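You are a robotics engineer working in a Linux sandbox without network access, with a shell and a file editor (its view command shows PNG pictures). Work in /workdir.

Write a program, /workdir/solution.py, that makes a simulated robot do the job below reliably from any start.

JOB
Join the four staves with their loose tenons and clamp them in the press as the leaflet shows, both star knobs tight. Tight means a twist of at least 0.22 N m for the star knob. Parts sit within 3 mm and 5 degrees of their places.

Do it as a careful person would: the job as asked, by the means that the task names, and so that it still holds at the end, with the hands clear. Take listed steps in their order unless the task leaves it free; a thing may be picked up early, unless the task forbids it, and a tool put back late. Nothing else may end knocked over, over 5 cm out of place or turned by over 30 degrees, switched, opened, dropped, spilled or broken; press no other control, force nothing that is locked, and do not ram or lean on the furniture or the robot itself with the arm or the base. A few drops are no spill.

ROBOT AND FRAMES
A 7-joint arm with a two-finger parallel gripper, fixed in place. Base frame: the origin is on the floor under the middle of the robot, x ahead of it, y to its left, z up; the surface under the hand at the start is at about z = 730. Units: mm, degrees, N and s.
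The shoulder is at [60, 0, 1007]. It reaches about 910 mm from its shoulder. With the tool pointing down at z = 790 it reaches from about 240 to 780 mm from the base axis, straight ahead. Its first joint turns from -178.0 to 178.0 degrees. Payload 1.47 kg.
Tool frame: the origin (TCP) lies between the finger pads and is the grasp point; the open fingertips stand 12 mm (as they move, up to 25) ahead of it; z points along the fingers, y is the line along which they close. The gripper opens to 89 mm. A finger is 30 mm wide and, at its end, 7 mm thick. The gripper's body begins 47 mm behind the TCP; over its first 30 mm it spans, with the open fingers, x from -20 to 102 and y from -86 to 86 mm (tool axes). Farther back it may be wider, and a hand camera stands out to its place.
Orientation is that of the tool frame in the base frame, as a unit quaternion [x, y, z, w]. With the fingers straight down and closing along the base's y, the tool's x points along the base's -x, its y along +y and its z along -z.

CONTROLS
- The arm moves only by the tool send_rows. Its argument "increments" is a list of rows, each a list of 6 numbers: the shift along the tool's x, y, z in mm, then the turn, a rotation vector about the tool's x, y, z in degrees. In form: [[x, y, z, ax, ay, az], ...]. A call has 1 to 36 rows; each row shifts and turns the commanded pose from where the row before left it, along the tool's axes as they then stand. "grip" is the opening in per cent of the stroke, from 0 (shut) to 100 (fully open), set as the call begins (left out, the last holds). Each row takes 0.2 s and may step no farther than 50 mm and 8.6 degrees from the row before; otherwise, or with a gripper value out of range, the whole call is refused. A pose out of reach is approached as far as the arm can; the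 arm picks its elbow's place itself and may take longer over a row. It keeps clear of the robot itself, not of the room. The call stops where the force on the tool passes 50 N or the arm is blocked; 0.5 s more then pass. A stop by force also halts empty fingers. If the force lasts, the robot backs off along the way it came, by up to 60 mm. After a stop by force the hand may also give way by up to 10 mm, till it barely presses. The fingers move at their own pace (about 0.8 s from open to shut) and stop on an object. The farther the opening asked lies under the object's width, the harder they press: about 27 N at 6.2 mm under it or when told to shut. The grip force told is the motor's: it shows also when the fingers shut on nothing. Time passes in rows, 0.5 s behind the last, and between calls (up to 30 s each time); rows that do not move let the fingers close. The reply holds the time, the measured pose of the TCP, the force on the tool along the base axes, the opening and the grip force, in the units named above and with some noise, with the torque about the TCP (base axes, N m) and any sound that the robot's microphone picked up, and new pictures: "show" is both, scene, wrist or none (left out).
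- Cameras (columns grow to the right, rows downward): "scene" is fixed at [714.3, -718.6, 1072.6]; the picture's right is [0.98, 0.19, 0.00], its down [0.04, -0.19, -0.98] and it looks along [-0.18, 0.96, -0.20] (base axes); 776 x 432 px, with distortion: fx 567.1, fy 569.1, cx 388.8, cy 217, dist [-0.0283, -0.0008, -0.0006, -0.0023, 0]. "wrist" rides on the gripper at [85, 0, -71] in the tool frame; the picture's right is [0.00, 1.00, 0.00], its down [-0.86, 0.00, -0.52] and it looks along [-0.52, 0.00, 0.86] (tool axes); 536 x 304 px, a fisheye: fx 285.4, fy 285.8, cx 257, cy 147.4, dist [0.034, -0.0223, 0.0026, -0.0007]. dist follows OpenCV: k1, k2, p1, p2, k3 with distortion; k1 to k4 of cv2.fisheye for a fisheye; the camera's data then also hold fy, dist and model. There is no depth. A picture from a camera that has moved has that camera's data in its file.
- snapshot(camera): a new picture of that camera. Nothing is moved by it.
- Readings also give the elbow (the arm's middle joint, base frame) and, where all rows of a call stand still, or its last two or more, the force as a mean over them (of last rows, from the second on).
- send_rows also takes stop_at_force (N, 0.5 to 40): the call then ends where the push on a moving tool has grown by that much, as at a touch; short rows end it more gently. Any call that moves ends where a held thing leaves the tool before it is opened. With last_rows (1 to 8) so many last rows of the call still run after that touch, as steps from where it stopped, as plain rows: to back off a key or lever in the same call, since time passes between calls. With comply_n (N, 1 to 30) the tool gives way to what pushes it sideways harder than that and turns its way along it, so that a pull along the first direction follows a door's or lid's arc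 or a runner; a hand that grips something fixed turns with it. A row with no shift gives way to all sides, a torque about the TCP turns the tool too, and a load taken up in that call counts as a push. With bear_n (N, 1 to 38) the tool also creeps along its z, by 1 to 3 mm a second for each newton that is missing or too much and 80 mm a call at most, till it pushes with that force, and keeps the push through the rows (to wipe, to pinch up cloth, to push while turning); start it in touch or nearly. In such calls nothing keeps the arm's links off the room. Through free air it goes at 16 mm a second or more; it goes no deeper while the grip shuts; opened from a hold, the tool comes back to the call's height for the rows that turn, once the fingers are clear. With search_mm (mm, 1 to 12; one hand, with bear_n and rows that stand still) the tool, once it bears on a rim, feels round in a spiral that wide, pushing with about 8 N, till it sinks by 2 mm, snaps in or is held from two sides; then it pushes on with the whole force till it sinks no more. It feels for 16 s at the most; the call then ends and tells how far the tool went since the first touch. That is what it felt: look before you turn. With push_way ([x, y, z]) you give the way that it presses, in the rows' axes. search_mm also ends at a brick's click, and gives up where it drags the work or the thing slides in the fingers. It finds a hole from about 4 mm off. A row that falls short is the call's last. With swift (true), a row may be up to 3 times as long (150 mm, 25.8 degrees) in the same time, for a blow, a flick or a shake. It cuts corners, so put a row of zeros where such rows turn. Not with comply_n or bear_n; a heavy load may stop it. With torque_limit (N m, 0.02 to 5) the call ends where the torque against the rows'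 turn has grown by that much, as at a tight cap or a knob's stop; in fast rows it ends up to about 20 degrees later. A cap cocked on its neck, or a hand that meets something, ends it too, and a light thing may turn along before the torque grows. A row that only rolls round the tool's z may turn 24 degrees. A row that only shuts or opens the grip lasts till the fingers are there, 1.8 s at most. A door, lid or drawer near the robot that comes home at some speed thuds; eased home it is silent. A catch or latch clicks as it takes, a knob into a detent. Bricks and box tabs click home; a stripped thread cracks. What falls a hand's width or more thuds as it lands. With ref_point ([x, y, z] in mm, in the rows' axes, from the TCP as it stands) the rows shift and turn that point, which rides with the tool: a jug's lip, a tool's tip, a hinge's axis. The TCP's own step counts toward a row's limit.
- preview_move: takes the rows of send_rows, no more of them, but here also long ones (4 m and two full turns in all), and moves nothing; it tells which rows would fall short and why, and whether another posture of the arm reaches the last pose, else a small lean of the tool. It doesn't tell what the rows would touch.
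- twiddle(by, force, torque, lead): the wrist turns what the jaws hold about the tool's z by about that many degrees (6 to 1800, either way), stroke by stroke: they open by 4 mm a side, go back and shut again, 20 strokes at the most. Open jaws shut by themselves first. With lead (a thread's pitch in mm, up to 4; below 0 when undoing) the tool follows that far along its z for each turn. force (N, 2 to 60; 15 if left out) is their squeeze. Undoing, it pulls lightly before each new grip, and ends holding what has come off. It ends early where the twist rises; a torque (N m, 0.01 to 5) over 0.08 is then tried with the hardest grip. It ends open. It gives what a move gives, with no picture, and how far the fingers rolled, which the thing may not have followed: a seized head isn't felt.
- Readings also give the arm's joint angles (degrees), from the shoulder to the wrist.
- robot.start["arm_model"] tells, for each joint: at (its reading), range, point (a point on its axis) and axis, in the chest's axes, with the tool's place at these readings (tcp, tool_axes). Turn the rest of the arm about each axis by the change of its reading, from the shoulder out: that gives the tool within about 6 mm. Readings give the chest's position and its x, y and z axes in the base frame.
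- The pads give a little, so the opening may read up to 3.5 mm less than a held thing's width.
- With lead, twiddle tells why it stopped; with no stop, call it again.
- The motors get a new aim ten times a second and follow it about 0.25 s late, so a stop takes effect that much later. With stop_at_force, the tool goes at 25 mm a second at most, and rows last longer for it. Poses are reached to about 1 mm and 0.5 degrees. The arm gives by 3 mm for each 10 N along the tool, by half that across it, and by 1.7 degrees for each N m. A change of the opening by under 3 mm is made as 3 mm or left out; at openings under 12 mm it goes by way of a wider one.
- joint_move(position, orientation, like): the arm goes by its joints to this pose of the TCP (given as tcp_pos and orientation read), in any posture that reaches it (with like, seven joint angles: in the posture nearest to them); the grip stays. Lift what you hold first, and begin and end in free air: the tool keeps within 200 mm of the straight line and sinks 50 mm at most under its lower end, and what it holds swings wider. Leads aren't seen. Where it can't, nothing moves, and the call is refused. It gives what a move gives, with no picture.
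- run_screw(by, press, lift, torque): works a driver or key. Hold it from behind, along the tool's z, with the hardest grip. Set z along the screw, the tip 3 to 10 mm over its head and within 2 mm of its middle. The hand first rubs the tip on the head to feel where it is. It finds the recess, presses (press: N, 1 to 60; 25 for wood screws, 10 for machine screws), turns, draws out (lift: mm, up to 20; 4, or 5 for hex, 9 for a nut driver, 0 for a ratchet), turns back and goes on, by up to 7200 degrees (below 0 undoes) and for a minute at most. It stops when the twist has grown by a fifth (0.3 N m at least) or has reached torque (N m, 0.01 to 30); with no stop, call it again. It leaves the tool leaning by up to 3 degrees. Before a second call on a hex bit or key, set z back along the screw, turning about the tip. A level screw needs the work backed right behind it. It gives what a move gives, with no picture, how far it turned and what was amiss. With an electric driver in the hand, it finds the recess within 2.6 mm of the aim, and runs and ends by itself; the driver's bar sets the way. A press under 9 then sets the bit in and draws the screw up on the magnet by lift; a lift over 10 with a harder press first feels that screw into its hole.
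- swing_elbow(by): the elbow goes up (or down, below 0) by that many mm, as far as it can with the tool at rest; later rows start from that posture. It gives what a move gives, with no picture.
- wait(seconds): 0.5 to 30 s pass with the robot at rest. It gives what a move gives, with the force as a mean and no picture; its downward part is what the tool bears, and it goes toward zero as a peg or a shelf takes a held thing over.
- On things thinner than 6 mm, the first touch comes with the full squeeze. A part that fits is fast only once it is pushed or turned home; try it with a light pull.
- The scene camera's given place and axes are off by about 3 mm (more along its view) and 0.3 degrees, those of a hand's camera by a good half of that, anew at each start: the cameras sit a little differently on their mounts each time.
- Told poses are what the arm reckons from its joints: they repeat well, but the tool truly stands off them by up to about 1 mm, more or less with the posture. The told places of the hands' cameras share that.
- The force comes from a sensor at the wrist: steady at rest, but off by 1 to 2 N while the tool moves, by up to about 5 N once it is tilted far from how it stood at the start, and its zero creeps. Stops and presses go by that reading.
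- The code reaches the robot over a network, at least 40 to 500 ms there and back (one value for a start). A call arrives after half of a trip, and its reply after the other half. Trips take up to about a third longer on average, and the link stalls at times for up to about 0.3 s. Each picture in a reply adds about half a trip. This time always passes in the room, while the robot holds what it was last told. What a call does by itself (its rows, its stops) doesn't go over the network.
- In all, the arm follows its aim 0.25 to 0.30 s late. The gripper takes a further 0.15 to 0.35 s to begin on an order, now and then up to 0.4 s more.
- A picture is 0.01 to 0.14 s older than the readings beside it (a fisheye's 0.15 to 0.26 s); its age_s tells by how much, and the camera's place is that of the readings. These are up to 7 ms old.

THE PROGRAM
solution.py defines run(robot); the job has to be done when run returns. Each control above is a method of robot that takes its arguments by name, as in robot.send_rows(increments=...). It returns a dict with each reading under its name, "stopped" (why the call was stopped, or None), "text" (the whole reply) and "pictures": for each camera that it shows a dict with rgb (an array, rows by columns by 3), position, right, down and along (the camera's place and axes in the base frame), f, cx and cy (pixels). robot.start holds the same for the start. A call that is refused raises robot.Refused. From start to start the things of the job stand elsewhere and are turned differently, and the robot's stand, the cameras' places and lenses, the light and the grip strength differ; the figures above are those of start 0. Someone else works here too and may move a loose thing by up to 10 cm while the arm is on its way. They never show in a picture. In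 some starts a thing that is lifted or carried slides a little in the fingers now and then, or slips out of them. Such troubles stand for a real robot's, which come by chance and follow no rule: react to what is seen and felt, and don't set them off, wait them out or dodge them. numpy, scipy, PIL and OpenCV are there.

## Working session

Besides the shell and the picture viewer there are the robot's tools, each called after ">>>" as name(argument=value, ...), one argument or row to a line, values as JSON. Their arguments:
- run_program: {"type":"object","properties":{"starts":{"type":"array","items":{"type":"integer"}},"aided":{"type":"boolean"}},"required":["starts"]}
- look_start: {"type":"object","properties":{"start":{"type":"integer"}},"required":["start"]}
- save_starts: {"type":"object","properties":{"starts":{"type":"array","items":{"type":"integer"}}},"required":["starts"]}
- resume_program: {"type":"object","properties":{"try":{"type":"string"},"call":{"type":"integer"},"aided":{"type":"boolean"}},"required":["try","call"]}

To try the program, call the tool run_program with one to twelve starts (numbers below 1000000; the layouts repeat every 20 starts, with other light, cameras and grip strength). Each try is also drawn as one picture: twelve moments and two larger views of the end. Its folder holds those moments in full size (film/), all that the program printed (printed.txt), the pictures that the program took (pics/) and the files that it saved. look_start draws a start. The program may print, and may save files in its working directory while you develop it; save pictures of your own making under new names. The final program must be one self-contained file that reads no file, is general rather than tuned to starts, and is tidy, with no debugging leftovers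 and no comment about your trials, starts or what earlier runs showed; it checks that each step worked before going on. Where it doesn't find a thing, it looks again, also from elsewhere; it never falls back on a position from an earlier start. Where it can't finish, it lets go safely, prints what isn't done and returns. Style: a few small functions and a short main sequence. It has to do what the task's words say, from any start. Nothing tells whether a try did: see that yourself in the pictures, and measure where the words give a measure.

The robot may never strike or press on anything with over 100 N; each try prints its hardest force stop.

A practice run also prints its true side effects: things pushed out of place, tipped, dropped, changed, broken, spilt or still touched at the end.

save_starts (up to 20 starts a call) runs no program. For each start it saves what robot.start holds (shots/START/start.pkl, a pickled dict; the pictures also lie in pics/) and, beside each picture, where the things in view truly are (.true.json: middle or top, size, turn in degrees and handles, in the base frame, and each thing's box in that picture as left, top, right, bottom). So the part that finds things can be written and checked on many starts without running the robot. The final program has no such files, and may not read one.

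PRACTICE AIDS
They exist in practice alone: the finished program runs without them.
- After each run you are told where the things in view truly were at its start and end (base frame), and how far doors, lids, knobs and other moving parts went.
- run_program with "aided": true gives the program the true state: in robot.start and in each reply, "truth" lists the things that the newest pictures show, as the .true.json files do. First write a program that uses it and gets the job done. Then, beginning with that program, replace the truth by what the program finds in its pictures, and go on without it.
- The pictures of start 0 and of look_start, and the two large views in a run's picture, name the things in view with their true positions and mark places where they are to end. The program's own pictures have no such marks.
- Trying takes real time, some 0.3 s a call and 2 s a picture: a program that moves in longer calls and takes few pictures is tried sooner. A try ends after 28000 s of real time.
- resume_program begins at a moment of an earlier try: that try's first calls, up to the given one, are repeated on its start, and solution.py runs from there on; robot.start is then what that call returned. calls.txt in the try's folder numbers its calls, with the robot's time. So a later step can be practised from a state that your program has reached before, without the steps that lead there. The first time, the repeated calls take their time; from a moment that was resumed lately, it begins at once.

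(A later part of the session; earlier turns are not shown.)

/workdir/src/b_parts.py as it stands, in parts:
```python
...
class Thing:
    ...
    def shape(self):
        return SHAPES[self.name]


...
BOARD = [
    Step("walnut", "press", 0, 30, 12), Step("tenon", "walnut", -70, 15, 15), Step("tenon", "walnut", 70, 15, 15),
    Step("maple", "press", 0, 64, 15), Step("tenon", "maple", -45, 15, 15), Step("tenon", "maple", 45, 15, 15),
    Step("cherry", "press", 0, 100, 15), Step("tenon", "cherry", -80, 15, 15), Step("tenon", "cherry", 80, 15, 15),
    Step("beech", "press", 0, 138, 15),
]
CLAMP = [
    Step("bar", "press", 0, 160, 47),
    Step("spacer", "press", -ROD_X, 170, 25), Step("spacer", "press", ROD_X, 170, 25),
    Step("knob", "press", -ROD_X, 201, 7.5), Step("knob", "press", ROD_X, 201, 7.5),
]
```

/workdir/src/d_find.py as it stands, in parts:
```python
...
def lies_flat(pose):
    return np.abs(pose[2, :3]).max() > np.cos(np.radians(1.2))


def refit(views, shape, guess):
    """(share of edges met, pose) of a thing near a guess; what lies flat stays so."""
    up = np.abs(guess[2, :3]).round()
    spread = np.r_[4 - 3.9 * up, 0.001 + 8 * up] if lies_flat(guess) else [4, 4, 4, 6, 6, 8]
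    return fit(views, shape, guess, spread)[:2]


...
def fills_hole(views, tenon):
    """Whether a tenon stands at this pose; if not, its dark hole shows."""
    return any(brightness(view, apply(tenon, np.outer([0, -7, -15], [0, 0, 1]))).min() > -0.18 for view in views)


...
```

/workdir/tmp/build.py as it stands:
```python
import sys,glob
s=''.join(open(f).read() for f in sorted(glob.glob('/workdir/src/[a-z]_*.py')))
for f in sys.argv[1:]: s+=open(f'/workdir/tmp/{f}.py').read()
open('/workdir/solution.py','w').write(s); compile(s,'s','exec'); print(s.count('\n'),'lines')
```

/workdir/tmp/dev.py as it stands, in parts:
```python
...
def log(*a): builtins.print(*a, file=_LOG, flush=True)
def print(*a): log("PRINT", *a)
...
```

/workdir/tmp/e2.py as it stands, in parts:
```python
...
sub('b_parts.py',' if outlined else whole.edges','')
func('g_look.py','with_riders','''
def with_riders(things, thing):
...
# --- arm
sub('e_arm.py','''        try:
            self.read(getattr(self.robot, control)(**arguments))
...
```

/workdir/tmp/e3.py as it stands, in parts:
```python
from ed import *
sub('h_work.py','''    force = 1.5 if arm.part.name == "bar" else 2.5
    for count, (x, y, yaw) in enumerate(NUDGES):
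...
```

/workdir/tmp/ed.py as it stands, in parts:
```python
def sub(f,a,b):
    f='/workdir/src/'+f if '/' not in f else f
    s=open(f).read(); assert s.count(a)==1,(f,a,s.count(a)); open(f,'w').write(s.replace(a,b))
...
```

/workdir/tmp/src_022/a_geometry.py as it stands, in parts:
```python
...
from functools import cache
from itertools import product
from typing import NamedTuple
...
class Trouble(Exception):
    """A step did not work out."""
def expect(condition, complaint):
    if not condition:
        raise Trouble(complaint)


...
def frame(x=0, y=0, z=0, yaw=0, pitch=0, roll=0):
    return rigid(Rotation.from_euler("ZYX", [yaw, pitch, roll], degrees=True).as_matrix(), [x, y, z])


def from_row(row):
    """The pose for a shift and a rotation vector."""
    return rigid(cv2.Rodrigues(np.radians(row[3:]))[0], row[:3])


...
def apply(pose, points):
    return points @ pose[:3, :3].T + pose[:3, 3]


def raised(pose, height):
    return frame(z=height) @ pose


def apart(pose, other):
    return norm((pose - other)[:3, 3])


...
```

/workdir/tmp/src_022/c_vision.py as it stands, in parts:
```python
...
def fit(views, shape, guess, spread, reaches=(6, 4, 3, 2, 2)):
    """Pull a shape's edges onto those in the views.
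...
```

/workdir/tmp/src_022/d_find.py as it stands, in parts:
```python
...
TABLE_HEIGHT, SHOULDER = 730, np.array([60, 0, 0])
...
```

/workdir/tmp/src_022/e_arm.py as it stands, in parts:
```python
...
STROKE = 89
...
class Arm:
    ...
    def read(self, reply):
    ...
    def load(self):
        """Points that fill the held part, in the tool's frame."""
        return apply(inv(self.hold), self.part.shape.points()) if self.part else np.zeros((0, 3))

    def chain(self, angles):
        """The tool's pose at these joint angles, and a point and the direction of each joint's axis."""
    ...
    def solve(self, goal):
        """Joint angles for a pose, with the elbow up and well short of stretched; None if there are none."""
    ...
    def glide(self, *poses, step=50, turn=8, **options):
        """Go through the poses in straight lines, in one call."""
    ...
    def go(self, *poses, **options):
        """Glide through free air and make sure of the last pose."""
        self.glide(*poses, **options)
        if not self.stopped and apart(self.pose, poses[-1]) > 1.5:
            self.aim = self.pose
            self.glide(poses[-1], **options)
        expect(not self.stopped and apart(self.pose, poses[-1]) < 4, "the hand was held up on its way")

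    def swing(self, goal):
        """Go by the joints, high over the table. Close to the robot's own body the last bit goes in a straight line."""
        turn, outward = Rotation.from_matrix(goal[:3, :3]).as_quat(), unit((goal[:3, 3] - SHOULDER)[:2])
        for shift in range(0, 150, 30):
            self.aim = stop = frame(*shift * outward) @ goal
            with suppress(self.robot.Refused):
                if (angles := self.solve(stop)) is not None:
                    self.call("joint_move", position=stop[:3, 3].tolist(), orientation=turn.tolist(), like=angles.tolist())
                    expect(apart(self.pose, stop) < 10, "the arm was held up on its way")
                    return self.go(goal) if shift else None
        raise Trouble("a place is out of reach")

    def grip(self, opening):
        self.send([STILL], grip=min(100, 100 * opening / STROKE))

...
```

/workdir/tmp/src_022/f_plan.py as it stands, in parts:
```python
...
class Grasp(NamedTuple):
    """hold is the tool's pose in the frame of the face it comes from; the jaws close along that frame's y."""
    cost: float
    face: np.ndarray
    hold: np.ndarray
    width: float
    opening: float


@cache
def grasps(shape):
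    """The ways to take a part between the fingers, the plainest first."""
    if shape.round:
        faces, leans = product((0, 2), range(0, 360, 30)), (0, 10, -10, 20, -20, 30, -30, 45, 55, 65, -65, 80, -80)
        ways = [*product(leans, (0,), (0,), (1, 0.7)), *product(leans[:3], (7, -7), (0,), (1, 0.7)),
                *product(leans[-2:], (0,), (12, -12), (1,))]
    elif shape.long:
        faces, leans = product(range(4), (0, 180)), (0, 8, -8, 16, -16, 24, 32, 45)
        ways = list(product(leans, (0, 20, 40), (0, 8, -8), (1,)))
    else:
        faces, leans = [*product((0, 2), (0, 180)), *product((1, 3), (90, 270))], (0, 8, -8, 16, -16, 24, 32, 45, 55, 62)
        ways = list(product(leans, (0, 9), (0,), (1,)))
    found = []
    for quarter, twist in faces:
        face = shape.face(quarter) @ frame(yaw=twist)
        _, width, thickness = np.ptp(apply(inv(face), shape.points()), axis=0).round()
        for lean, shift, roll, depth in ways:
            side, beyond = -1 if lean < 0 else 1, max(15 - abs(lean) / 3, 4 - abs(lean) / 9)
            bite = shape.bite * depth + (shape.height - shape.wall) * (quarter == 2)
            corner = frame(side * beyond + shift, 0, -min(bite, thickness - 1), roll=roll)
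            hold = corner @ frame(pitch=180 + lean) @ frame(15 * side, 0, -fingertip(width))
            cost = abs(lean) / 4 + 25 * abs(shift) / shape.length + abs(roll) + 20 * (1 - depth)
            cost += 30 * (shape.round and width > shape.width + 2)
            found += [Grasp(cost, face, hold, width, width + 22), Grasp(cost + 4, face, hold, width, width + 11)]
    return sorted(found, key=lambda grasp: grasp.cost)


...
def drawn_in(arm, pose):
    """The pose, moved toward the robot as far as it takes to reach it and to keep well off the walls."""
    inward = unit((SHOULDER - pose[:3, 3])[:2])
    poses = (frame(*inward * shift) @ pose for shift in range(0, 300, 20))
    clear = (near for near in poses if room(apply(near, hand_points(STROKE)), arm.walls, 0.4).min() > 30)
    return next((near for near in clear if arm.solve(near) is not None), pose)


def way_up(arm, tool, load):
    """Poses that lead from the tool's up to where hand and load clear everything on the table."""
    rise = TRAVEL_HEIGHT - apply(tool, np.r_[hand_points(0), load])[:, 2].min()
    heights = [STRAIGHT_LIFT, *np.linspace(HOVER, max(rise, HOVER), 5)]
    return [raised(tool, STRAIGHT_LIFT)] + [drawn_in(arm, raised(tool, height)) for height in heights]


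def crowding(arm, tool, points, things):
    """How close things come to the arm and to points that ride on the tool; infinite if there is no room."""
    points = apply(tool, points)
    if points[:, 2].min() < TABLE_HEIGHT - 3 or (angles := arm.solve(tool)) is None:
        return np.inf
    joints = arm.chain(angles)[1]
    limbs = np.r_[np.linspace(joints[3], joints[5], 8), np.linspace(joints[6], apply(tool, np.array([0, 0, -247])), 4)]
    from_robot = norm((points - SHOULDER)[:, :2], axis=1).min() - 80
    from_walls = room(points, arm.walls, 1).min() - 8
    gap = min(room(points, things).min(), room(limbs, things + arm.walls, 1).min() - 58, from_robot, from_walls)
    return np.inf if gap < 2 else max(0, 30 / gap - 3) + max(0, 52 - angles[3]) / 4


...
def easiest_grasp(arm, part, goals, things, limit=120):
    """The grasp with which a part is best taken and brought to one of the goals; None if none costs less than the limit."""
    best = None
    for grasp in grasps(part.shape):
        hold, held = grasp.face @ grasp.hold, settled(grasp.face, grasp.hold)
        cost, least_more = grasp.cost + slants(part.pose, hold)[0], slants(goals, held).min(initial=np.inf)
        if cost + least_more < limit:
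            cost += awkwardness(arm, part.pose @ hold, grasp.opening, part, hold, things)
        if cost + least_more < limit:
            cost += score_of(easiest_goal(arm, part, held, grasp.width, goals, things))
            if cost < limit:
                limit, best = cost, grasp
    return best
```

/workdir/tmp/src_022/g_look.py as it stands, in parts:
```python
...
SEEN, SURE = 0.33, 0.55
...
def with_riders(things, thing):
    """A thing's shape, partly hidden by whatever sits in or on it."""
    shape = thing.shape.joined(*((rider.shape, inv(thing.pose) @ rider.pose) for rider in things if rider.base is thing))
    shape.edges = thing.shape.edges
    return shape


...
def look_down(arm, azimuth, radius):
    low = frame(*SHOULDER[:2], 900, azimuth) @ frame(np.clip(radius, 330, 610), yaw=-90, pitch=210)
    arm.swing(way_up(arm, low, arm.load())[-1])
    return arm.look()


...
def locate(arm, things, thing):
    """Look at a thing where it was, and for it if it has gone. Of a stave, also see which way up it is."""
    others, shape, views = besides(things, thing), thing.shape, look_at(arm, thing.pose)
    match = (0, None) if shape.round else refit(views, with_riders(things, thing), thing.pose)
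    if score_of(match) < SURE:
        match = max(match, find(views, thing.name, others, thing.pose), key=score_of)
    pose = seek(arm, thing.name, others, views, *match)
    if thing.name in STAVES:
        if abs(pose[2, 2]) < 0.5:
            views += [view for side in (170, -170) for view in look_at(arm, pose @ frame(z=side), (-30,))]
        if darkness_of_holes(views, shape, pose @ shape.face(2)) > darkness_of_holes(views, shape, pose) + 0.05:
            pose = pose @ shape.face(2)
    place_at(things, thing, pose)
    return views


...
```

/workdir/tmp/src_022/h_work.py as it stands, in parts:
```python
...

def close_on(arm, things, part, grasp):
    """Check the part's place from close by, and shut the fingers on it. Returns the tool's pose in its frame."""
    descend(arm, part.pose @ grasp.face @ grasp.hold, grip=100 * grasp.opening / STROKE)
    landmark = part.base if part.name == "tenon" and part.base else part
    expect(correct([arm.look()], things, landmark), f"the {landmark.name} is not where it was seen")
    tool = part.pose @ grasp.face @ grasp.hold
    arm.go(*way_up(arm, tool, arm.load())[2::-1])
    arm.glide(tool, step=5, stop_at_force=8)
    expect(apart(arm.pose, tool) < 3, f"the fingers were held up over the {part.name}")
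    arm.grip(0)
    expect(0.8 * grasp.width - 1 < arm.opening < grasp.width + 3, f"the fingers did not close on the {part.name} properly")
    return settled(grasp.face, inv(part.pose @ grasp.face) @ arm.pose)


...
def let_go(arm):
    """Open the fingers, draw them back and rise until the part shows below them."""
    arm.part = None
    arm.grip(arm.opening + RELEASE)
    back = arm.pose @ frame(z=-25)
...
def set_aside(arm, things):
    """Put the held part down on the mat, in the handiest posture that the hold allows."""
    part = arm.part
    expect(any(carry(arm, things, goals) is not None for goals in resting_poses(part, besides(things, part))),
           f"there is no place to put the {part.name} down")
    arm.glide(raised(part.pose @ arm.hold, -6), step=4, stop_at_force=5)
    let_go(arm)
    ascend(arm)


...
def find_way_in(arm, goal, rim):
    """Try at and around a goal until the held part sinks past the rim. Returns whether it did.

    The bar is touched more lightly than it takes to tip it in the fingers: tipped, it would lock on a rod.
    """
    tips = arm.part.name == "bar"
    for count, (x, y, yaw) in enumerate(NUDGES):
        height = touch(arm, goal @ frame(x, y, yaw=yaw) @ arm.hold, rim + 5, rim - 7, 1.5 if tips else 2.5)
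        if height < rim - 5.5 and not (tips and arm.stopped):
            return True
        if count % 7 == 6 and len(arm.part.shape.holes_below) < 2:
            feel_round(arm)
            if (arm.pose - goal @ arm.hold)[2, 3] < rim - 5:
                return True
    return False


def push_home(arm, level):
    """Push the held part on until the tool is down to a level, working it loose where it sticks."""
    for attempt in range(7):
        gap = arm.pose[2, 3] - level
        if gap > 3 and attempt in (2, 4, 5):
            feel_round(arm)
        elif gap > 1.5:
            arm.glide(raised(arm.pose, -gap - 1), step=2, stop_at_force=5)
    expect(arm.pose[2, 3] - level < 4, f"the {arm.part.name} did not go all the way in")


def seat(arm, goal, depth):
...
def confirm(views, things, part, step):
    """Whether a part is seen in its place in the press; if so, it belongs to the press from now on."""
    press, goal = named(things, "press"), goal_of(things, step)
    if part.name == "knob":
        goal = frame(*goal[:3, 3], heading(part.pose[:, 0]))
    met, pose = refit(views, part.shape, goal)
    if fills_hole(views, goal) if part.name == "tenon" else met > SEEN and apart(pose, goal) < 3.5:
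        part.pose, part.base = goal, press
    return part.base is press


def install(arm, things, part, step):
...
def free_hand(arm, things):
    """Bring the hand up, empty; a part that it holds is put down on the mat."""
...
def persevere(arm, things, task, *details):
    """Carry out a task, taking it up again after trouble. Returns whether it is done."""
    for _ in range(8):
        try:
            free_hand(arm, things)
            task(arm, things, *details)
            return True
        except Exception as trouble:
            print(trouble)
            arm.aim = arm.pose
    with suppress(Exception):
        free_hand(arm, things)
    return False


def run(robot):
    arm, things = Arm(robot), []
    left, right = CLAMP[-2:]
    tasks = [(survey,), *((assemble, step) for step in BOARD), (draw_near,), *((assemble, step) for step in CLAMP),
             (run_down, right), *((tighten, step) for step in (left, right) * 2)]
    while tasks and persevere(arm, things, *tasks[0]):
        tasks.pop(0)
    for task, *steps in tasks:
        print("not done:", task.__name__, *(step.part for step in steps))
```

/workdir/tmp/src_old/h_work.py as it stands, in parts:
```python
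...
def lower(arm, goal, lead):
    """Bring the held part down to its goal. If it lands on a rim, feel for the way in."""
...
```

```bash
cd /workdir/tmp; python - <<'EOF'
from ed import *
# swing by halves
sub('e_arm.py','''    def swing(self, goal):
        """Go by the joints, high over the table. Close to the robot's own body the last bit goes in a straight line."""''',
'''    def swing(self, goal):
        """Go by the joints; close to the robot's own body the last bit goes in a straight line. Returns whether it can."""''')
sub('e_arm.py','''                    return self.go(goal) if shift else None
        raise Trouble("a place is out of reach")''','''                    if shift:
                        self.go(goal)
                    return True
        return False''')
sub('f_plan.py','''def crowding(''','''def travel(arm, goal, splits=3):
    """Swing to a pose high over the table; in stages, if the load would swing too wide otherwise."""
    if not arm.swing(goal):
        angles = arm.solve(goal)
        expect(arm.part and splits and angles is not None, "a place is out of reach")
        halfway = arm.chain((arm.angles + angles) / 2)[0]
        for pose in (way_up(arm, halfway, arm.load())[-1], goal):
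            travel(arm, pose, splits - 1)


def crowding(''')
import re
for f in('g_look.py','h_work.py'):
    s=open('/workdir/src/'+f).read(); open('/workdir/src/'+f,'w').write(s.replace('arm.swing(','travel(arm, '))
s=open('x4.py').read(); open('x4.py','w').write(s.replace('arm.swing(','travel(arm, '))
# far shifts, thin parts
sub('f_plan.py','product(leans, (0, 20, 40), (0, 8, -8), (1,))','product(leans, (0, 20, 40, 65, 90), (0, 8, -8), (1,))')
sub('f_plan.py','''            cost += 30 * (shape.round and width > shape.width + 2)
            found += [Grasp(cost, face, hold, width, width + 22), Grasp(cost + 4, face, hold, width, width + 11)]''',
'''            cost += 30 * (shape.round and width > shape.width + 2) + 40 * (shift > 50)
            found += [Grasp(cost + tight, face, hold, width, width + play, thickness < 8) for tight, play in ((0, 22), (4, 11))]''')
sub('f_plan.py','''    opening: float
''','''    opening: float
    thin: bool
''')
sub('f_plan.py','''[*product((0, 2), (0, 180)), *product((1, 3), (90, 270))]''','''[*product((0, 2), (0, 180)), *product((1, 3), (0, 90, 180, 270))]''')
sub('f_plan.py','''    for grasp in grasps(part.shape):
        hold, held''','''    for grasp in takewhile(lambda grasp: grasp.cost < limit, grasps(part.shape)):
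        hold, held''')
sub('a_geometry.py','import product','import product, takewhile')
# locate
sub('g_look.py','''    match = (0, None) if shape.round else refit(views, with_riders(things, thing), thing.pose)
''','''    afresh = shape.round or thing.name == "tenon" and not fills_hole(views, thing.pose)
    match = (0, None) if afresh else refit(views, with_riders(things, thing), thing.pose)
''')
sub('h_work.py','''    arm.glide(tool, step=5, stop_at_force=8)
    expect(apart(arm.pose, tool) < 3, f"the fingers were held up over the {part.name}")
''','''    if grasp.thin:
        lower(arm, tool)
        part.pose = raised(part.pose, (arm.pose - tool)[2, 3] + 1)
    else:
        arm.glide(tool, step=5, stop_at_force=8)
        expect(apart(arm.pose, tool) < 3, f"the fingers were held up over the {part.name}")
''')
sub('h_work.py','''def close_on(''','''def lower(arm, tool):
    """Come down until the fingers or their load touch, which they should with the tool at about this pose."""
    arm.glide(raised(tool, 6), step=max(4, apart(arm.aim, tool) / 30), stop_at_force=5)
    if not arm.stopped:
        arm.glide(raised(tool, -6), step=1.5, stop_at_force=2.5)


def close_on(''')
sub('h_work.py','''    arm.glide(raised(part.pose @ arm.hold, -6), step=4, stop_at_force=5)
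''','''    lower(arm, part.pose @ arm.hold)
''')
sub('h_work.py','''        if gap > 3 and attempt in (2, 4, 5):''','''        if gap > 2 and attempt in (2, 4, 5):''')
sub('h_work.py','level < 4, f"the','level < 2, f"the')
sub('h_work.py','''    met, pose = refit(views, part.shape, goal)
    if fills_hole(views, goal) if part.name == "tenon" else met > SEEN and apart(pose, goal) < 3.5:
''','''    met, pose = refit(views, part.shape, goal)
    tipped_met, tipped, _ = fit(views, part.shape, goal, [4, 4, 4, 0.01, 4, 4], (10, 8, 6, 4, 3, 2, 2))
    if part.shape.long and tipped_met > met + 0.05 and not lies_flat(tipped):
        part.pose = tipped
    elif fills_hole(views, goal) if part.name == "tenon" else met > SEEN and apart(pose, goal) < 3.5:
''')
sub('h_work.py','''    with suppress(Exception):
        free_hand(arm, things)
    return False
''','''    return False


def give_up(arm, things, tasks):
    """Leave the hand empty, if need be by setting its load down where it is, and tell what is left undone."""
    with suppress(Exception):
        free_hand(arm, things)
    with suppress(Exception):
        if arm.part:
            lower(arm, raised(arm.pose, TABLE_HEIGHT - apply(arm.pose, arm.load())[:, 2].min()))
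            let_go(arm)
    for task, *steps in tasks:
        print("not done:", task.__name__, *(step.part for step in steps))
''')
sub('h_work.py','''    for task, *steps in tasks:
        print("not done:", task.__name__, *(step.part for step in steps))
''' if False else '''        tasks.pop(0)
    for task, *steps in tasks:
        print("not done:", task.__name__, *(step.part for step in steps))
''','''        tasks.pop(0)
    if tasks:
        give_up(arm, things, tasks)
''')
EOF
cat mock.py | head -70; sed -n '/def travel/,/^def crowding/p' ../src/f_plan.py
```

```text
import lib,p1
from p1 import *
import random
class Mock:
    class Refused(Exception): pass
    def __init__(s,n): s.start=pickle.load(open(f'/workdir/shots/{n%20}/start.pkl','rb')); s.pose=rigid(Rotation.from_quat(s.start['orientation']).as_matrix(),s.start['tcp_pos']); s.op=89; s.n=0; s.w=0; s.turn=0
    def reply(s,stop=None):
        s.n+=1; a=s.arm.solve(s.pose)
        if a is None: print('unreachable',s.pose[:3,3]); a=s.arm.angles
        return dict(orientation=Rotation.from_matrix(s.pose[:3,:3]).as_quat(),tcp_pos=s.pose[:3,3],opening=s.op,finger_force=27*(s.g==0),stopped=stop,**{'joint angles':a})
    g=100; seat=None; lim=[4100,200,0,0,0,0]
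    def wait(s,seconds): return s.reply()
    def joint_move(s,position,orientation,like): s.pose=rigid(Rotation.from_quat(orientation).as_matrix(),position); return s.reply()
    def send_rows(s,increments,grip=None,**k):
        assert len(increments)<=36,len(increments)
        if grip is not None: s.g=grip; s.op=max(grip*.89,s.w if grip==0 else 0)
        for r in increments:
            assert norm(r[:3])<=50 and (norm(r[3:])<=8.6 or r[3:5]==[0,0]),r
            s.pose=s.pose@from_row(np.array(r,float))
            if 'torque_limit' in k:
                s.turn+=r[5]
                if s.turn>s.lim[0]: s.turn=0; s.lim.pop(0); return s.reply('torque grew')
        if k.get('stop_at_force')==3: s.pose=raised(s.pose,-4); return s.reply('force')
        if k.get('stop_at_force') and s.arm.part and s.seat:
            tool,depth=s.seat; d=to_row(inv(tool)@s.pose); h=(s.pose-tool)[2,3]
            floor=depth if k['stop_at_force']!=5 and (abs(d[1])>4 or random.random()<.6) else 0
            if h<floor: s.pose=raised(s.pose,floor-h); return s.reply('force')
        if 'bear_n' in k and random.random()<.5: s.pose=raised(s.pose,-7); return s.reply('sank')
        return s.reply()
n=int(sys.argv[1]); things=world(n); r=Mock(n); arm=r.arm=Arm(r)
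arm.walls=[Thing('sill',things[0].pose@SILL_FROM_MAT)]
s0=lib.seat
def st(arm,goal,depth):
    r.seat=goal@arm.hold,depth
    try: s0(arm,goal,depth)
    finally: r.seat=None
lib.seat=st
class VV: camera=np.eye(4); shows_mat=True
Arm.look=lambda s:VV
lib.refit=lambda v,s,g:(.8,g); lib.find=lambda v,n,o,a=None,l=0:(.8,a); lib.fills_hole=lambda v,p:True; lib.darkness_of_holes=lambda *a:0
c0=lib.close_on
def c(arm,things,part,grasp): r.w=grasp.width; return c0(arm,things,part,grasp)
lib.close_on=c
if len(sys.argv)>2:
    m=named(things,'maple'); m.pose=set_down(m.shape,m.pose@frame(roll=float(sys.argv[2])),740)
    t=things[-1]; t.base=None; t.pose=set_down(t.shape,things[0].pose@frame(150,-60,yaw=40,roll=90),740)
    b=named(things,'bar'); b.pose=set_down(b.shape,b.pose@frame(roll=90),740)
e0=lib.easiest_grasp
def e(arm,part,*a):
    t0=time.time(); g=e0(arm,part,*a)
    if not g or g.cost>3: print('  ',part.name,f't{tilt(part.pose):.0f}',g and f'lean {180-tilt(g.hold):.0f} cost {g.cost:.0f} w{g.width}',f'{time.time()-t0:.1f}s')
    return g
lib.easiest_grasp=e
for task in [*((assemble,s) for s in BOARD),(draw_near,),*((assemble,s) for s in CLAMP),(run_down,JOB[-1]),*((tighten,s) for s in JOB[-2:]*2)]:
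    if not persevere(arm,things,*task): print('FAILED',task)
print(r.n,'calls',[round(t.pose[2,3],1) for t in things if t.name=='knob'])
def travel(arm, goal, splits=3):
    """Swing to a pose high over the table; in stages, if the load would swing too wide otherwise."""
    if not arm.swing(goal):
        angles = arm.solve(goal)
        expect(arm.part and splits and angles is not None, "a place is out of reach")
        halfway = arm.chain((arm.angles + angles) / 2)[0]
        for pose in (way_up(arm, halfway, arm.load())[-1], goal):
            travel(arm, pose, splits - 1)


def crowding(arm, tool, points, things):
```

```bash
cd /workdir/tmp; sed -i 's/^lib.refit=lambda v,s,g:(.8,g);/lib.fit=lambda v,s,g,*a:(.8,g,0); lib.refit=lambda v,s,g:(.8,g);/' mock.py; python mock.py 100 90 2>&1 | tail -22 | cut -c1-150
cat > x6.py <<'EOF'

# ---- both tenons of the first pair dropped
_rng = np.random.default_rng()
_dropped = set()
_take0 = take
BOARD[3:] = []; CLAMP[:3] = []
def draw_near(arm, things): raise KeyboardInterrupt
_run1 = run
def run(robot):
    try: _run1(robot)
    except KeyboardInterrupt: log("END")
def take(arm, things, part, grasp):
    if part.name != "tenon" or part in _dropped: return _take0(arm, things, part, grasp)
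    _dropped.add(part)
    arm.hold, arm.part = close_on(arm, things, part, grasp), part
    arm.glide(raised(arm.pose, 20), step=7)
    h = _rng.uniform(20, 120); log("DROP lift", part.name, round(h))
    arm.go(drawn_in(arm, raised(arm.pose, h)))
    w = arm.opening
    arm.glide(arm.pose @ from_row(np.r_[0, 0, 0, _rng.normal(0, 8, 3)]))
    arm.glide(frame(*_rng.normal(0, 8, 2), 40) @ arm.pose, step=7, grip=min(100, 100 * (w + 14) / STROKE))
    arm.grip(0)
    raise Trouble("forced drop did not fall")
EOF
cd ..; python tmp/build.py dev x6; cp -r src tmp/src_025
```

```text
   bar t51 None 0.2s
   bar t51 None 1.5s
   bar t51 None 0.2s
   bar t51 None 1.7s
   bar t51 None 0.2s
   bar t51 None 1.6s
   bar t51 None 0.2s
   bar t51 None 1.6s
the bar does not come to lie handily
   bar t51 None 0.2s
   bar t51 None 1.3s
   bar t51 None 0.2s
   bar t51 None 2.4s
   bar t51 None 0.3s
   bar t51 None 1.2s
   bar t51 None 0.2s
   bar t51 None 1.2s
   bar t51 None 0.2s
   bar t51 None 1.1s
the bar does not come to lie handily
FAILED (<function assemble at 0x7fe9c50eca40>, Step(part='bar', landmark='press', x=0, z=160, depth=47))
1150 calls [np.float64(975.5), np.float64(975.3)]
1388 lines
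```

>>> run_program(
  starts=[420,421,423,426,428,431,436,439],
  aided=true,
)

```text
start 420: the program ran to its end; ended at 866 s after 404 calls; force stops 0; side effects: none; picture: runs/025_start420/film.png
truly, at the start (base frame, mm): walnut stave middle [271.0, 561.0, 761.0], turned 146.0 degrees; loose tenon middle [687.0, 114.0, 760.0], turned -45.0 degrees; loose tenon middle [722.0, 78.0, 760.0], turned -45.0 degrees; maple stave middle [97.0, 400.0, 757.0], turned -45.0 degrees; loose tenon middle [757.0, 43.0, 760.0], turned -45.0 degrees; loose tenon middle [721.0, 148.0, 760.0], turned -45.0 degrees; cherry stave middle [300.0, 619.0, 758.0], turned 138.0 degrees; loose tenon middle [756.0, 112.0, 760.0], turned -45.0 degrees; loose tenon middle [791.0, 77.0, 760.0], turned -45.0 degrees; beech stave middle [226.0, 441.0, 759.0], turned -54.0 degrees; clamp bar middle [396.0, 170.0, 751.0], turned -45.0 degrees; nylon spacer middle [390.0, 103.0, 745.0], turned 164.0 degrees; nylon spacer middle [659.0, -1.0, 745.0], turned -55.0 degrees; star knob middle [593.0, 77.0, 752.0], turned -168.0 degrees; star knob middle [899.0, 182.0, 741.0], turned 128.0 degrees
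truly, at the end (base frame, mm): walnut stave middle [502.0, 278.0, 791.0], turned 134.0 degrees; loose tenon middle [453.0, 328.0, 812.0], turned 135.0 degrees; loose tenon middle [722.0, 78.0, 760.0], turned -45.0 degrees; maple stave middle [97.0, 400.0, 757.0], turned -45.0 degrees; loose tenon middle [757.0, 43.0, 760.0], turned -45.0 degrees; loose tenon middle [738.0, 120.0, 760.0], turned 170.0 degrees; cherry stave middle [300.0, 619.0, 758.0], turned 138.0 degrees; loose tenon middle [757.0, 113.0, 761.0], turned -45.0 degrees; loose tenon middle [791.0, 77.0, 760.0], turned -45.0 degrees; beech stave middle [226.0, 441.0, 759.0], turned -54.0 degrees; clamp bar middle [396.0, 170.0, 751.0], turned -45.0 degrees; nylon spacer middle [390.0, 103.0, 745.0], turned 164.0 degrees; nylon spacer middle [659.0, -1.0, 745.0], turned -55.0 degrees; star knob middle [548.0, 29.0, 752.0], turned -169.0 degrees; star knob middle [899.0, 182.0, 741.0], turned 128.0 degrees; panel press middle [502.0, 277.0, 854.0], turned -46.0 degrees

start 421: the program ran to its end; ended at 616 s after 331 calls; force stops 0; side effects: none; picture: runs/025_start421/film.png
truly, at the start (base frame, mm): walnut stave middle [467.0, 426.0, 761.0], turned -93.0 degrees; loose tenon middle [466.0, -205.0, 760.0], turned -90.0 degrees; loose tenon middle [466.0, -255.0, 760.0], turned -90.0 degrees; maple stave middle [224.0, 341.0, 747.0], turned 90.0 degrees; loose tenon middle [466.0, -305.0, 760.0], turned -90.0 degrees; loose tenon middle [514.0, -205.0, 760.0], turned -90.0 degrees; cherry stave middle [545.0, 409.0, 758.0], turned 97.0 degrees; loose tenon middle [514.0, -255.0, 760.0], turned -90.0 degrees; loose tenon middle [514.0, -305.0, 760.0], turned -90.0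 degrees; beech stave middle [354.0, 442.0, 759.0], turned 135.0 degrees; clamp bar middle [291.0, 121.0, 751.0], turned 90.0 degrees; nylon spacer middle [304.0, -147.0, 745.0], turned 39.0 degrees; nylon spacer middle [662.0, -67.0, 735.0], turned 155.0 degrees; star knob middle [563.0, -371.0, 752.0], turned -100.0 degrees; star knob middle [318.0, -243.0, 752.0], turned 26.0 degrees; striped board leaflet middle [693.0, 295.0, 863.0], turned -91.0 degrees
truly, at the end (base frame, mm): walnut stave middle [455.0, 41.0, 791.0], turned 90.0 degrees; loose tenon middle [455.0, 111.0, 812.0], turned -90.0 degrees; loose tenon middle [466.0, -255.0, 760.0], turned -90.0 degrees; maple stave middle [224.0, 341.0, 747.0], turned 90.0 degrees; loose tenon middle [466.0, -305.0, 760.0], turned -90.0 degrees; loose tenon middle [504.0, -206.0, 760.0], turned 113.0 degrees; cherry stave middle [545.0, 409.0, 758.0], turned 97.0 degrees; loose tenon middle [514.0, -255.0, 760.0], turned -90.0 degrees; loose tenon middle [514.0, -305.0, 760.0], turned -90.0 degrees; beech stave middle [354.0, 442.0, 759.0], turned 135.0 degrees; clamp bar middle [291.0, 121.0, 751.0], turned 90.0 degrees; nylon spacer middle [304.0, -147.0, 745.0], turned 39.0 degrees; nylon spacer middle [662.0, -67.0, 735.0], turned 155.0 degrees; star knob middle [563.0, -371.0, 752.0], turned -100.0 degrees; star knob middle [318.0, -243.0, 752.0], turned 26.0 degrees; tenon block middle [490.0, -255.0, 749.0], turned -90.0 degrees
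truly, parts that move: light switch rocker turns from -7 (shut) to 7 (open) degrees: 7 at the start, 7 to 7 on the way, 7 at the end

start 423: the program ran to its end; ended at 440 s after 222 calls; force stops 0; side effects: none; picture: runs/025_start423/film.png
truly, at the start (base frame, mm): walnut stave middle [456.0, 529.0, 761.0], turned 90.0 degrees; loose tenon middle [516.0, -55.0, 760.0], turned -90.0 degrees; loose tenon middle [516.0, -105.0, 760.0], turned -90.0 degrees; maple stave middle [480.0, 387.0, 757.0], turned 1.0 degrees; loose tenon middle [516.0, -155.0, 760.0], turned -90.0 degrees; loose tenon middle [564.0, -55.0, 760.0], turned -90.0 degrees; cherry stave middle [560.0, 531.0, 758.0], turned 101.0 degrees; loose tenon middle [564.0, -105.0, 760.0], turned -90.0 degrees; loose tenon middle [564.0, -155.0, 760.0], turned -90.0 degrees; beech stave middle [304.0, 488.0, 759.0], turned 88.0 degrees; clamp bar middle [350.0, 190.0, 751.0], turned -90.0 degrees; nylon spacer middle [277.0, -3.0, 735.0], turned -45.0 degrees; nylon spacer middle [788.0, -37.0, 735.0], turned -16.0 degrees; star knob middle [445.0, -20.0, 752.0], turned 3.0 degrees; star knob middle [277.0, 89.0, 744.0], turned -140.0 degrees; panel press middle [505.0, 190.0, 854.0], turned -90.0 degrees
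truly, at the end (base frame, mm): walnut stave middle [505.0, 190.0, 791.0], turned 90.0 degrees; loose tenon middle [520.0, -55.0, 760.0], turned -131.0 degrees; loose tenon middle [515.0, -105.0, 760.0], turned -90.0 degrees; maple stave middle [480.0, 387.0, 757.0], turned 1.0 degrees; loose tenon middle [515.0, -155.0, 760.0], turned -90.0 degrees; loose tenon middle [563.0, -55.0, 760.0], turned -90.0 degrees; cherry stave middle [560.0, 531.0, 758.0], turned 101.0 degrees; loose tenon middle [563.0, -105.0, 760.0], turned -90.0 degrees; loose tenon middle [563.0, -155.0, 760.0], turned -90.0 degrees; beech stave middle [304.0, 488.0, 759.0], turned 88.0 degrees; clamp bar middle [350.0, 190.0, 751.0], turned -90.0 degrees; nylon spacer middle [277.0, -3.0, 735.0], turned -45.0 degrees; nylon spacer middle [788.0, -37.0, 735.0], turned -16.0 degrees; star knob middle [445.0, -20.0, 752.0], turned 3.0 degrees; star knob middle [277.0, 89.0, 744.0], turned -140.0 degrees; tenon block middle [539.0, -105.0, 749.0], turned -90.0 degrees

start 426: the program ran to its end; ended at 304 s after 183 calls; force stops 0; side effects: none; picture: runs/025_start426/film.png
truly, at the start (base frame, mm): walnut stave middle [490.0, 245.0, 761.0], turned -90.0 degrees; loose tenon middle [516.0, -305.0, 760.0], turned -90.0 degrees; loose tenon middle [516.0, -355.0, 760.0], turned -90.0 degrees; maple stave middle [308.0, 259.0, 757.0], turned 103.0 degrees; loose tenon middle [516.0, -405.0, 760.0], turned -90.0 degrees; loose tenon middle [564.0, -305.0, 760.0], turned -90.0 degrees; cherry stave middle [555.0, 301.0, 758.0], turned 84.0 degrees; loose tenon middle [564.0, -355.0, 760.0], turned -90.0 degrees; loose tenon middle [564.0, -405.0, 760.0], turned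 -90.0 degrees; beech stave middle [415.0, 245.0, 759.0], turned -90.0 degrees; clamp bar middle [350.0, -60.0, 751.0], turned -90.0 degrees; nylon spacer middle [275.0, -159.0, 735.0], turned -102.0 degrees; nylon spacer middle [708.0, -344.0, 735.0], turned 31.0 degrees; star knob middle [395.0, -263.0, 752.0], turned -179.0 degrees; star knob middle [428.0, -348.0, 752.0], turned -55.0 degrees
truly, at the end (base frame, mm): walnut stave middle [505.0, -59.0, 791.0], turned -90.0 degrees; loose tenon middle [482.0, -338.0, 743.0], turned 21.0 degrees; loose tenon middle [517.0, -354.0, 760.0], turned -90.0 degrees; maple stave middle [308.0, 259.0, 757.0], turned 103.0 degrees; loose tenon middle [517.0, -405.0, 760.0], turned -90.0 degrees; loose tenon middle [529.0, -244.0, 743.0], turned 64.0 degrees; cherry stave middle [555.0, 301.0, 758.0], turned 84.0 degrees; loose tenon middle [565.0, -355.0, 760.0], turned -90.0 degrees; loose tenon middle [565.0, -405.0, 760.0], turned -90.0 degrees; beech stave middle [415.0, 245.0, 759.0], turned -90.0 degrees; clamp bar middle [350.0, -60.0, 751.0], turned -90.0 degrees; nylon spacer middle [275.0, -159.0, 735.0], turned -102.0 degrees; nylon spacer middle [708.0, -344.0, 735.0], turned 31.0 degrees; star knob middle [395.0, -263.0, 752.0], turned -179.0 degrees; star knob middle [428.0, -348.0, 752.0], turned -55.0 degrees; tenon block middle [541.0, -355.0, 749.0], turned -90.0 degrees

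start 428: the program ran to its end; ended at 1009 s after 534 calls; force stops 0; side effects: none; picture: runs/025_start428/film.png
truly, at the start (base frame, mm): walnut stave middle [244.0, 520.0, 761.0], turned -45.0 degrees; loose tenon middle [651.0, 149.0, 760.0], turned -45.0 degrees; loose tenon middle [687.0, 114.0, 760.0], turned -45.0 degrees; maple stave middle [138.0, 414.0, 757.0], turned -45.0 degrees; loose tenon middle [722.0, 78.0, 760.0], turned -45.0 degrees; loose tenon middle [685.0, 183.0, 760.0], turned -45.0 degrees; cherry stave middle [224.0, 614.0, 758.0], turned -51.0 degrees; loose tenon middle [721.0, 148.0, 760.0], turned -45.0 degrees; loose tenon middle [756.0, 112.0, 760.0], turned -45.0 degrees; beech stave middle [207.0, 456.0, 759.0], turned -33.0 degrees; clamp bar middle [361.0, 205.0, 751.0], turned -45.0 degrees; nylon spacer middle [627.0, 374.0, 735.0], turned 2.0 degrees; nylon spacer middle [665.0, -78.0, 745.0], turned 153.0 degrees; star knob middle [571.0, 122.0, 752.0], turned -106.0 degrees; star knob middle [566.0, 25.0, 752.0], turned 72.0 degrees
truly, at the end (base frame, mm): walnut stave middle [471.0, 314.0, 791.0], turned -45.0 degrees; loose tenon middle [421.0, 364.0, 812.0], turned 135.0 degrees; loose tenon middle [737.0, -10.0, 743.0], turned 15.0 degrees; maple stave middle [138.0, 414.0, 757.0], turned -45.0 degrees; loose tenon middle [722.0, 78.0, 760.0], turned -45.0 degrees; loose tenon middle [676.0, 57.0, 743.0], turned 47.0 degrees; cherry stave middle [224.0, 614.0, 758.0], turned -51.0 degrees; loose tenon middle [721.0, 148.0, 760.0], turned -45.0 degrees; loose tenon middle [756.0, 112.0, 760.0], turned -45.0 degrees; beech stave middle [207.0, 456.0, 759.0], turned -33.0 degrees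; clamp bar middle [361.0, 205.0, 751.0], turned -45.0 degrees; nylon spacer middle [629.0, 376.0, 735.0], turned 0.0 degrees; nylon spacer middle [665.0, -78.0, 745.0], turned 153.0 degrees; star knob middle [553.0, 109.0, 752.0], turned -134.0 degrees; star knob middle [565.0, 25.0, 752.0], turned 74.0 degrees; tenon block middle [704.0, 131.0, 749.0], turned -45.0 degrees

start 431: the program ran to its end; ended at 677 s after 310 calls; force stops 1, the hardest at 50 N; side effects: none; picture: runs/025_start431/film.png
truly, at the start (base frame, mm): walnut stave middle [467.0, 227.0, 761.0], turned -93.0 degrees; loose tenon middle [516.0, -305.0, 760.0], turned -90.0 degrees; loose tenon middle [516.0, -355.0, 760.0], turned -90.0 degrees; maple stave middle [315.0, 275.0, 757.0], turned -90.0 degrees; loose tenon middle [516.0, -405.0, 760.0], turned -90.0 degrees; loose tenon middle [564.0, -305.0, 760.0], turned -90.0 degrees; cherry stave middle [565.0, 245.0, 758.0], turned -90.0 degrees; loose tenon middle [564.0, -355.0, 760.0], turned -90.0 degrees; loose tenon middle [564.0, -405.0, 760.0], turned -90.0 degrees; beech stave middle [405.0, 333.0, 759.0], turned -81.0 degrees; clamp bar middle [312.0, -288.0, 751.0], turned 102.0 degrees; nylon spacer middle [443.0, -249.0, 745.0], turned 71.0 degrees; nylon spacer middle [463.0, -293.0, 745.0], turned -91.0 degrees; star knob middle [421.0, -458.0, 752.0], turned -60.0 degrees; star knob middle [731.0, -464.0, 741.0], turned 92.0 degrees; panel press middle [505.0, -60.0, 854.0], turned -90.0 degrees
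truly, at the end (base frame, mm): walnut stave middle [505.0, -60.0, 791.0], turned 90.0 degrees; loose tenon middle [505.0, 10.0, 812.0], turned 90.0 degrees; loose tenon middle [516.0, -355.0, 760.0], turned -90.0 degrees; maple stave middle [315.0, 275.0, 757.0], turned -90.0 degrees; loose tenon middle [516.0, -405.0, 760.0], turned -90.0 degrees; loose tenon middle [505.0, -130.0, 812.0], turned -90.0 degrees; cherry stave middle [565.0, 245.0, 758.0], turned -90.0 degrees; loose tenon middle [564.0, -355.0, 760.0], turned -90.0 degrees; loose tenon middle [564.0, -405.0, 760.0], turned -90.0 degrees; beech stave middle [405.0, 333.0, 759.0], turned -81.0 degrees; clamp bar middle [312.0, -288.0, 751.0], turned 102.0 degrees; nylon spacer middle [443.0, -249.0, 745.0], turned 71.0 degrees; nylon spacer middle [463.0, -293.0, 745.0], turned -91.0 degrees; star knob middle [421.0, -458.0, 752.0], turned -60.0 degrees; star knob middle [731.0, -464.0, 741.0], turned 92.0 degrees; panel press middle [505.0, -60.0, 854.0], turned -90.0 degrees

start 436: the program ran to its end; ended at 547 s after 270 calls; force stops 0; side effects: none; picture: runs/025_start436/film.png
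truly, at the start (base frame, mm): walnut stave middle [209.0, 555.0, 761.0], turned -45.0 degrees; loose tenon middle [616.0, 185.0, 760.0], turned -45.0 degrees; loose tenon middle [651.0, 149.0, 760.0], turned -45.0 degrees; maple stave middle [103.0, 449.0, 757.0], turned -45.0 degrees; loose tenon middle [687.0, 114.0, 760.0], turned -45.0 degrees; loose tenon middle [650.0, 218.0, 760.0], turned -45.0 degrees; cherry stave middle [83.0, 556.0, 758.0], turned -29.0 degrees; loose tenon middle [685.0, 183.0, 760.0], turned -45.0 degrees; loose tenon middle [721.0, 148.0, 760.0], turned -45.0 degrees; beech stave middle [101.0, 383.0, 759.0], turned 126.0 degrees; clamp bar middle [325.0, 240.0, 751.0], turned -45.0 degrees; nylon spacer middle [645.0, -16.0, 745.0], turned -16.0 degrees; nylon spacer middle [345.0, 139.0, 745.0], turned -116.0 degrees; star knob middle [588.0, -94.0, 752.0], turned -170.0 degrees; star knob middle [698.0, 20.0, 752.0], turned -64.0 degrees
truly, at the end (base frame, mm): walnut stave middle [434.0, 350.0, 791.0], turned -45.0 degrees; loose tenon middle [385.0, 399.0, 812.0], turned -46.0 degrees; loose tenon middle [648.0, 154.0, 760.0], turned -47.0 degrees; maple stave middle [103.0, 449.0, 757.0], turned -45.0 degrees; loose tenon middle [682.0, 118.0, 760.0], turned -47.0 degrees; loose tenon middle [644.0, 204.0, 760.0], turned -121.0 degrees; cherry stave middle [83.0, 556.0, 758.0], turned -29.0 degrees; loose tenon middle [683.0, 187.0, 760.0], turned -47.0 degrees; loose tenon middle [717.0, 151.0, 760.0], turned -47.0 degrees; beech stave middle [101.0, 383.0, 759.0], turned 126.0 degrees; clamp bar middle [325.0, 240.0, 751.0], turned -45.0 degrees; nylon spacer middle [645.0, -16.0, 745.0], turned -16.0 degrees; nylon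 spacer middle [345.0, 139.0, 745.0], turned -116.0 degrees; star knob middle [588.0, -94.0, 752.0], turned -170.0 degrees; star knob middle [698.0, 20.0, 752.0], turned -64.0 degrees; tenon block middle [665.0, 171.0, 749.0], turned -47.0 degrees

start 439: the program ran to its end; ended at 884 s after 425 calls; force stops 0; side effects: none; picture: runs/025_start439/film.png
truly, at the start (base frame, mm): walnut stave middle [315.0, 520.0, 761.0], turned -45.0 degrees; loose tenon middle [722.0, 149.0, 760.0], turned -45.0 degrees; loose tenon middle [757.0, 114.0, 760.0], turned -45.0 degrees; maple stave middle [144.0, 450.0, 757.0], turned 113.0 degrees; loose tenon middle [793.0, 78.0, 760.0], turned -45.0 degrees; loose tenon middle [756.0, 183.0, 760.0], turned -45.0 degrees; cherry stave middle [318.0, 591.0, 758.0], turned 125.0 degrees; loose tenon middle [791.0, 148.0, 760.0], turned -45.0 degrees; loose tenon middle [827.0, 112.0, 760.0], turned -45.0 degrees; beech stave middle [262.0, 467.0, 759.0], turned -45.0 degrees; clamp bar middle [431.0, 205.0, 751.0], turned -45.0 degrees; nylon spacer middle [894.0, 210.0, 735.0], turned 10.0 degrees; nylon spacer middle [651.0, -123.0, 735.0], turned -175.0 degrees; star knob middle [657.0, 56.0, 752.0], turned 81.0 degrees; star knob middle [774.0, -58.0, 752.0], turned 163.0 degrees; panel press middle [541.0, 315.0, 854.0], turned -45.0 degrees
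truly, at the end (base frame, mm): walnut stave middle [541.0, 314.0, 791.0], turned -45.0 degrees; loose tenon middle [492.0, 363.0, 812.0], turned 135.0 degrees; loose tenon middle [758.0, 114.0, 760.0], turned -45.0 degrees; maple stave middle [144.0, 450.0, 757.0], turned 113.0 degrees; loose tenon middle [793.0, 78.0, 760.0], turned -45.0 degrees; loose tenon middle [255.0, 375.0, 743.0], turned -45.0 degrees; cherry stave middle [318.0, 591.0, 758.0], turned 125.0 degrees; loose tenon middle [791.0, 148.0, 760.0], turned -45.0 degrees; loose tenon middle [827.0, 112.0, 760.0], turned -45.0 degrees; beech stave middle [262.0, 467.0, 759.0], turned -45.0 degrees; clamp bar middle [431.0, 205.0, 751.0], turned -45.0 degrees; nylon spacer middle [894.0, 210.0, 735.0], turned 10.0 degrees; nylon spacer middle [651.0, -123.0, 735.0], turned -175.0 degrees; star knob middle [657.0, 56.0, 752.0], turned 81.0 degrees; star knob middle [774.0, -58.0, 752.0], turned 163.0 degrees; panel press middle [541.0, 315.0, 854.0], turned -45.0 degrees
```

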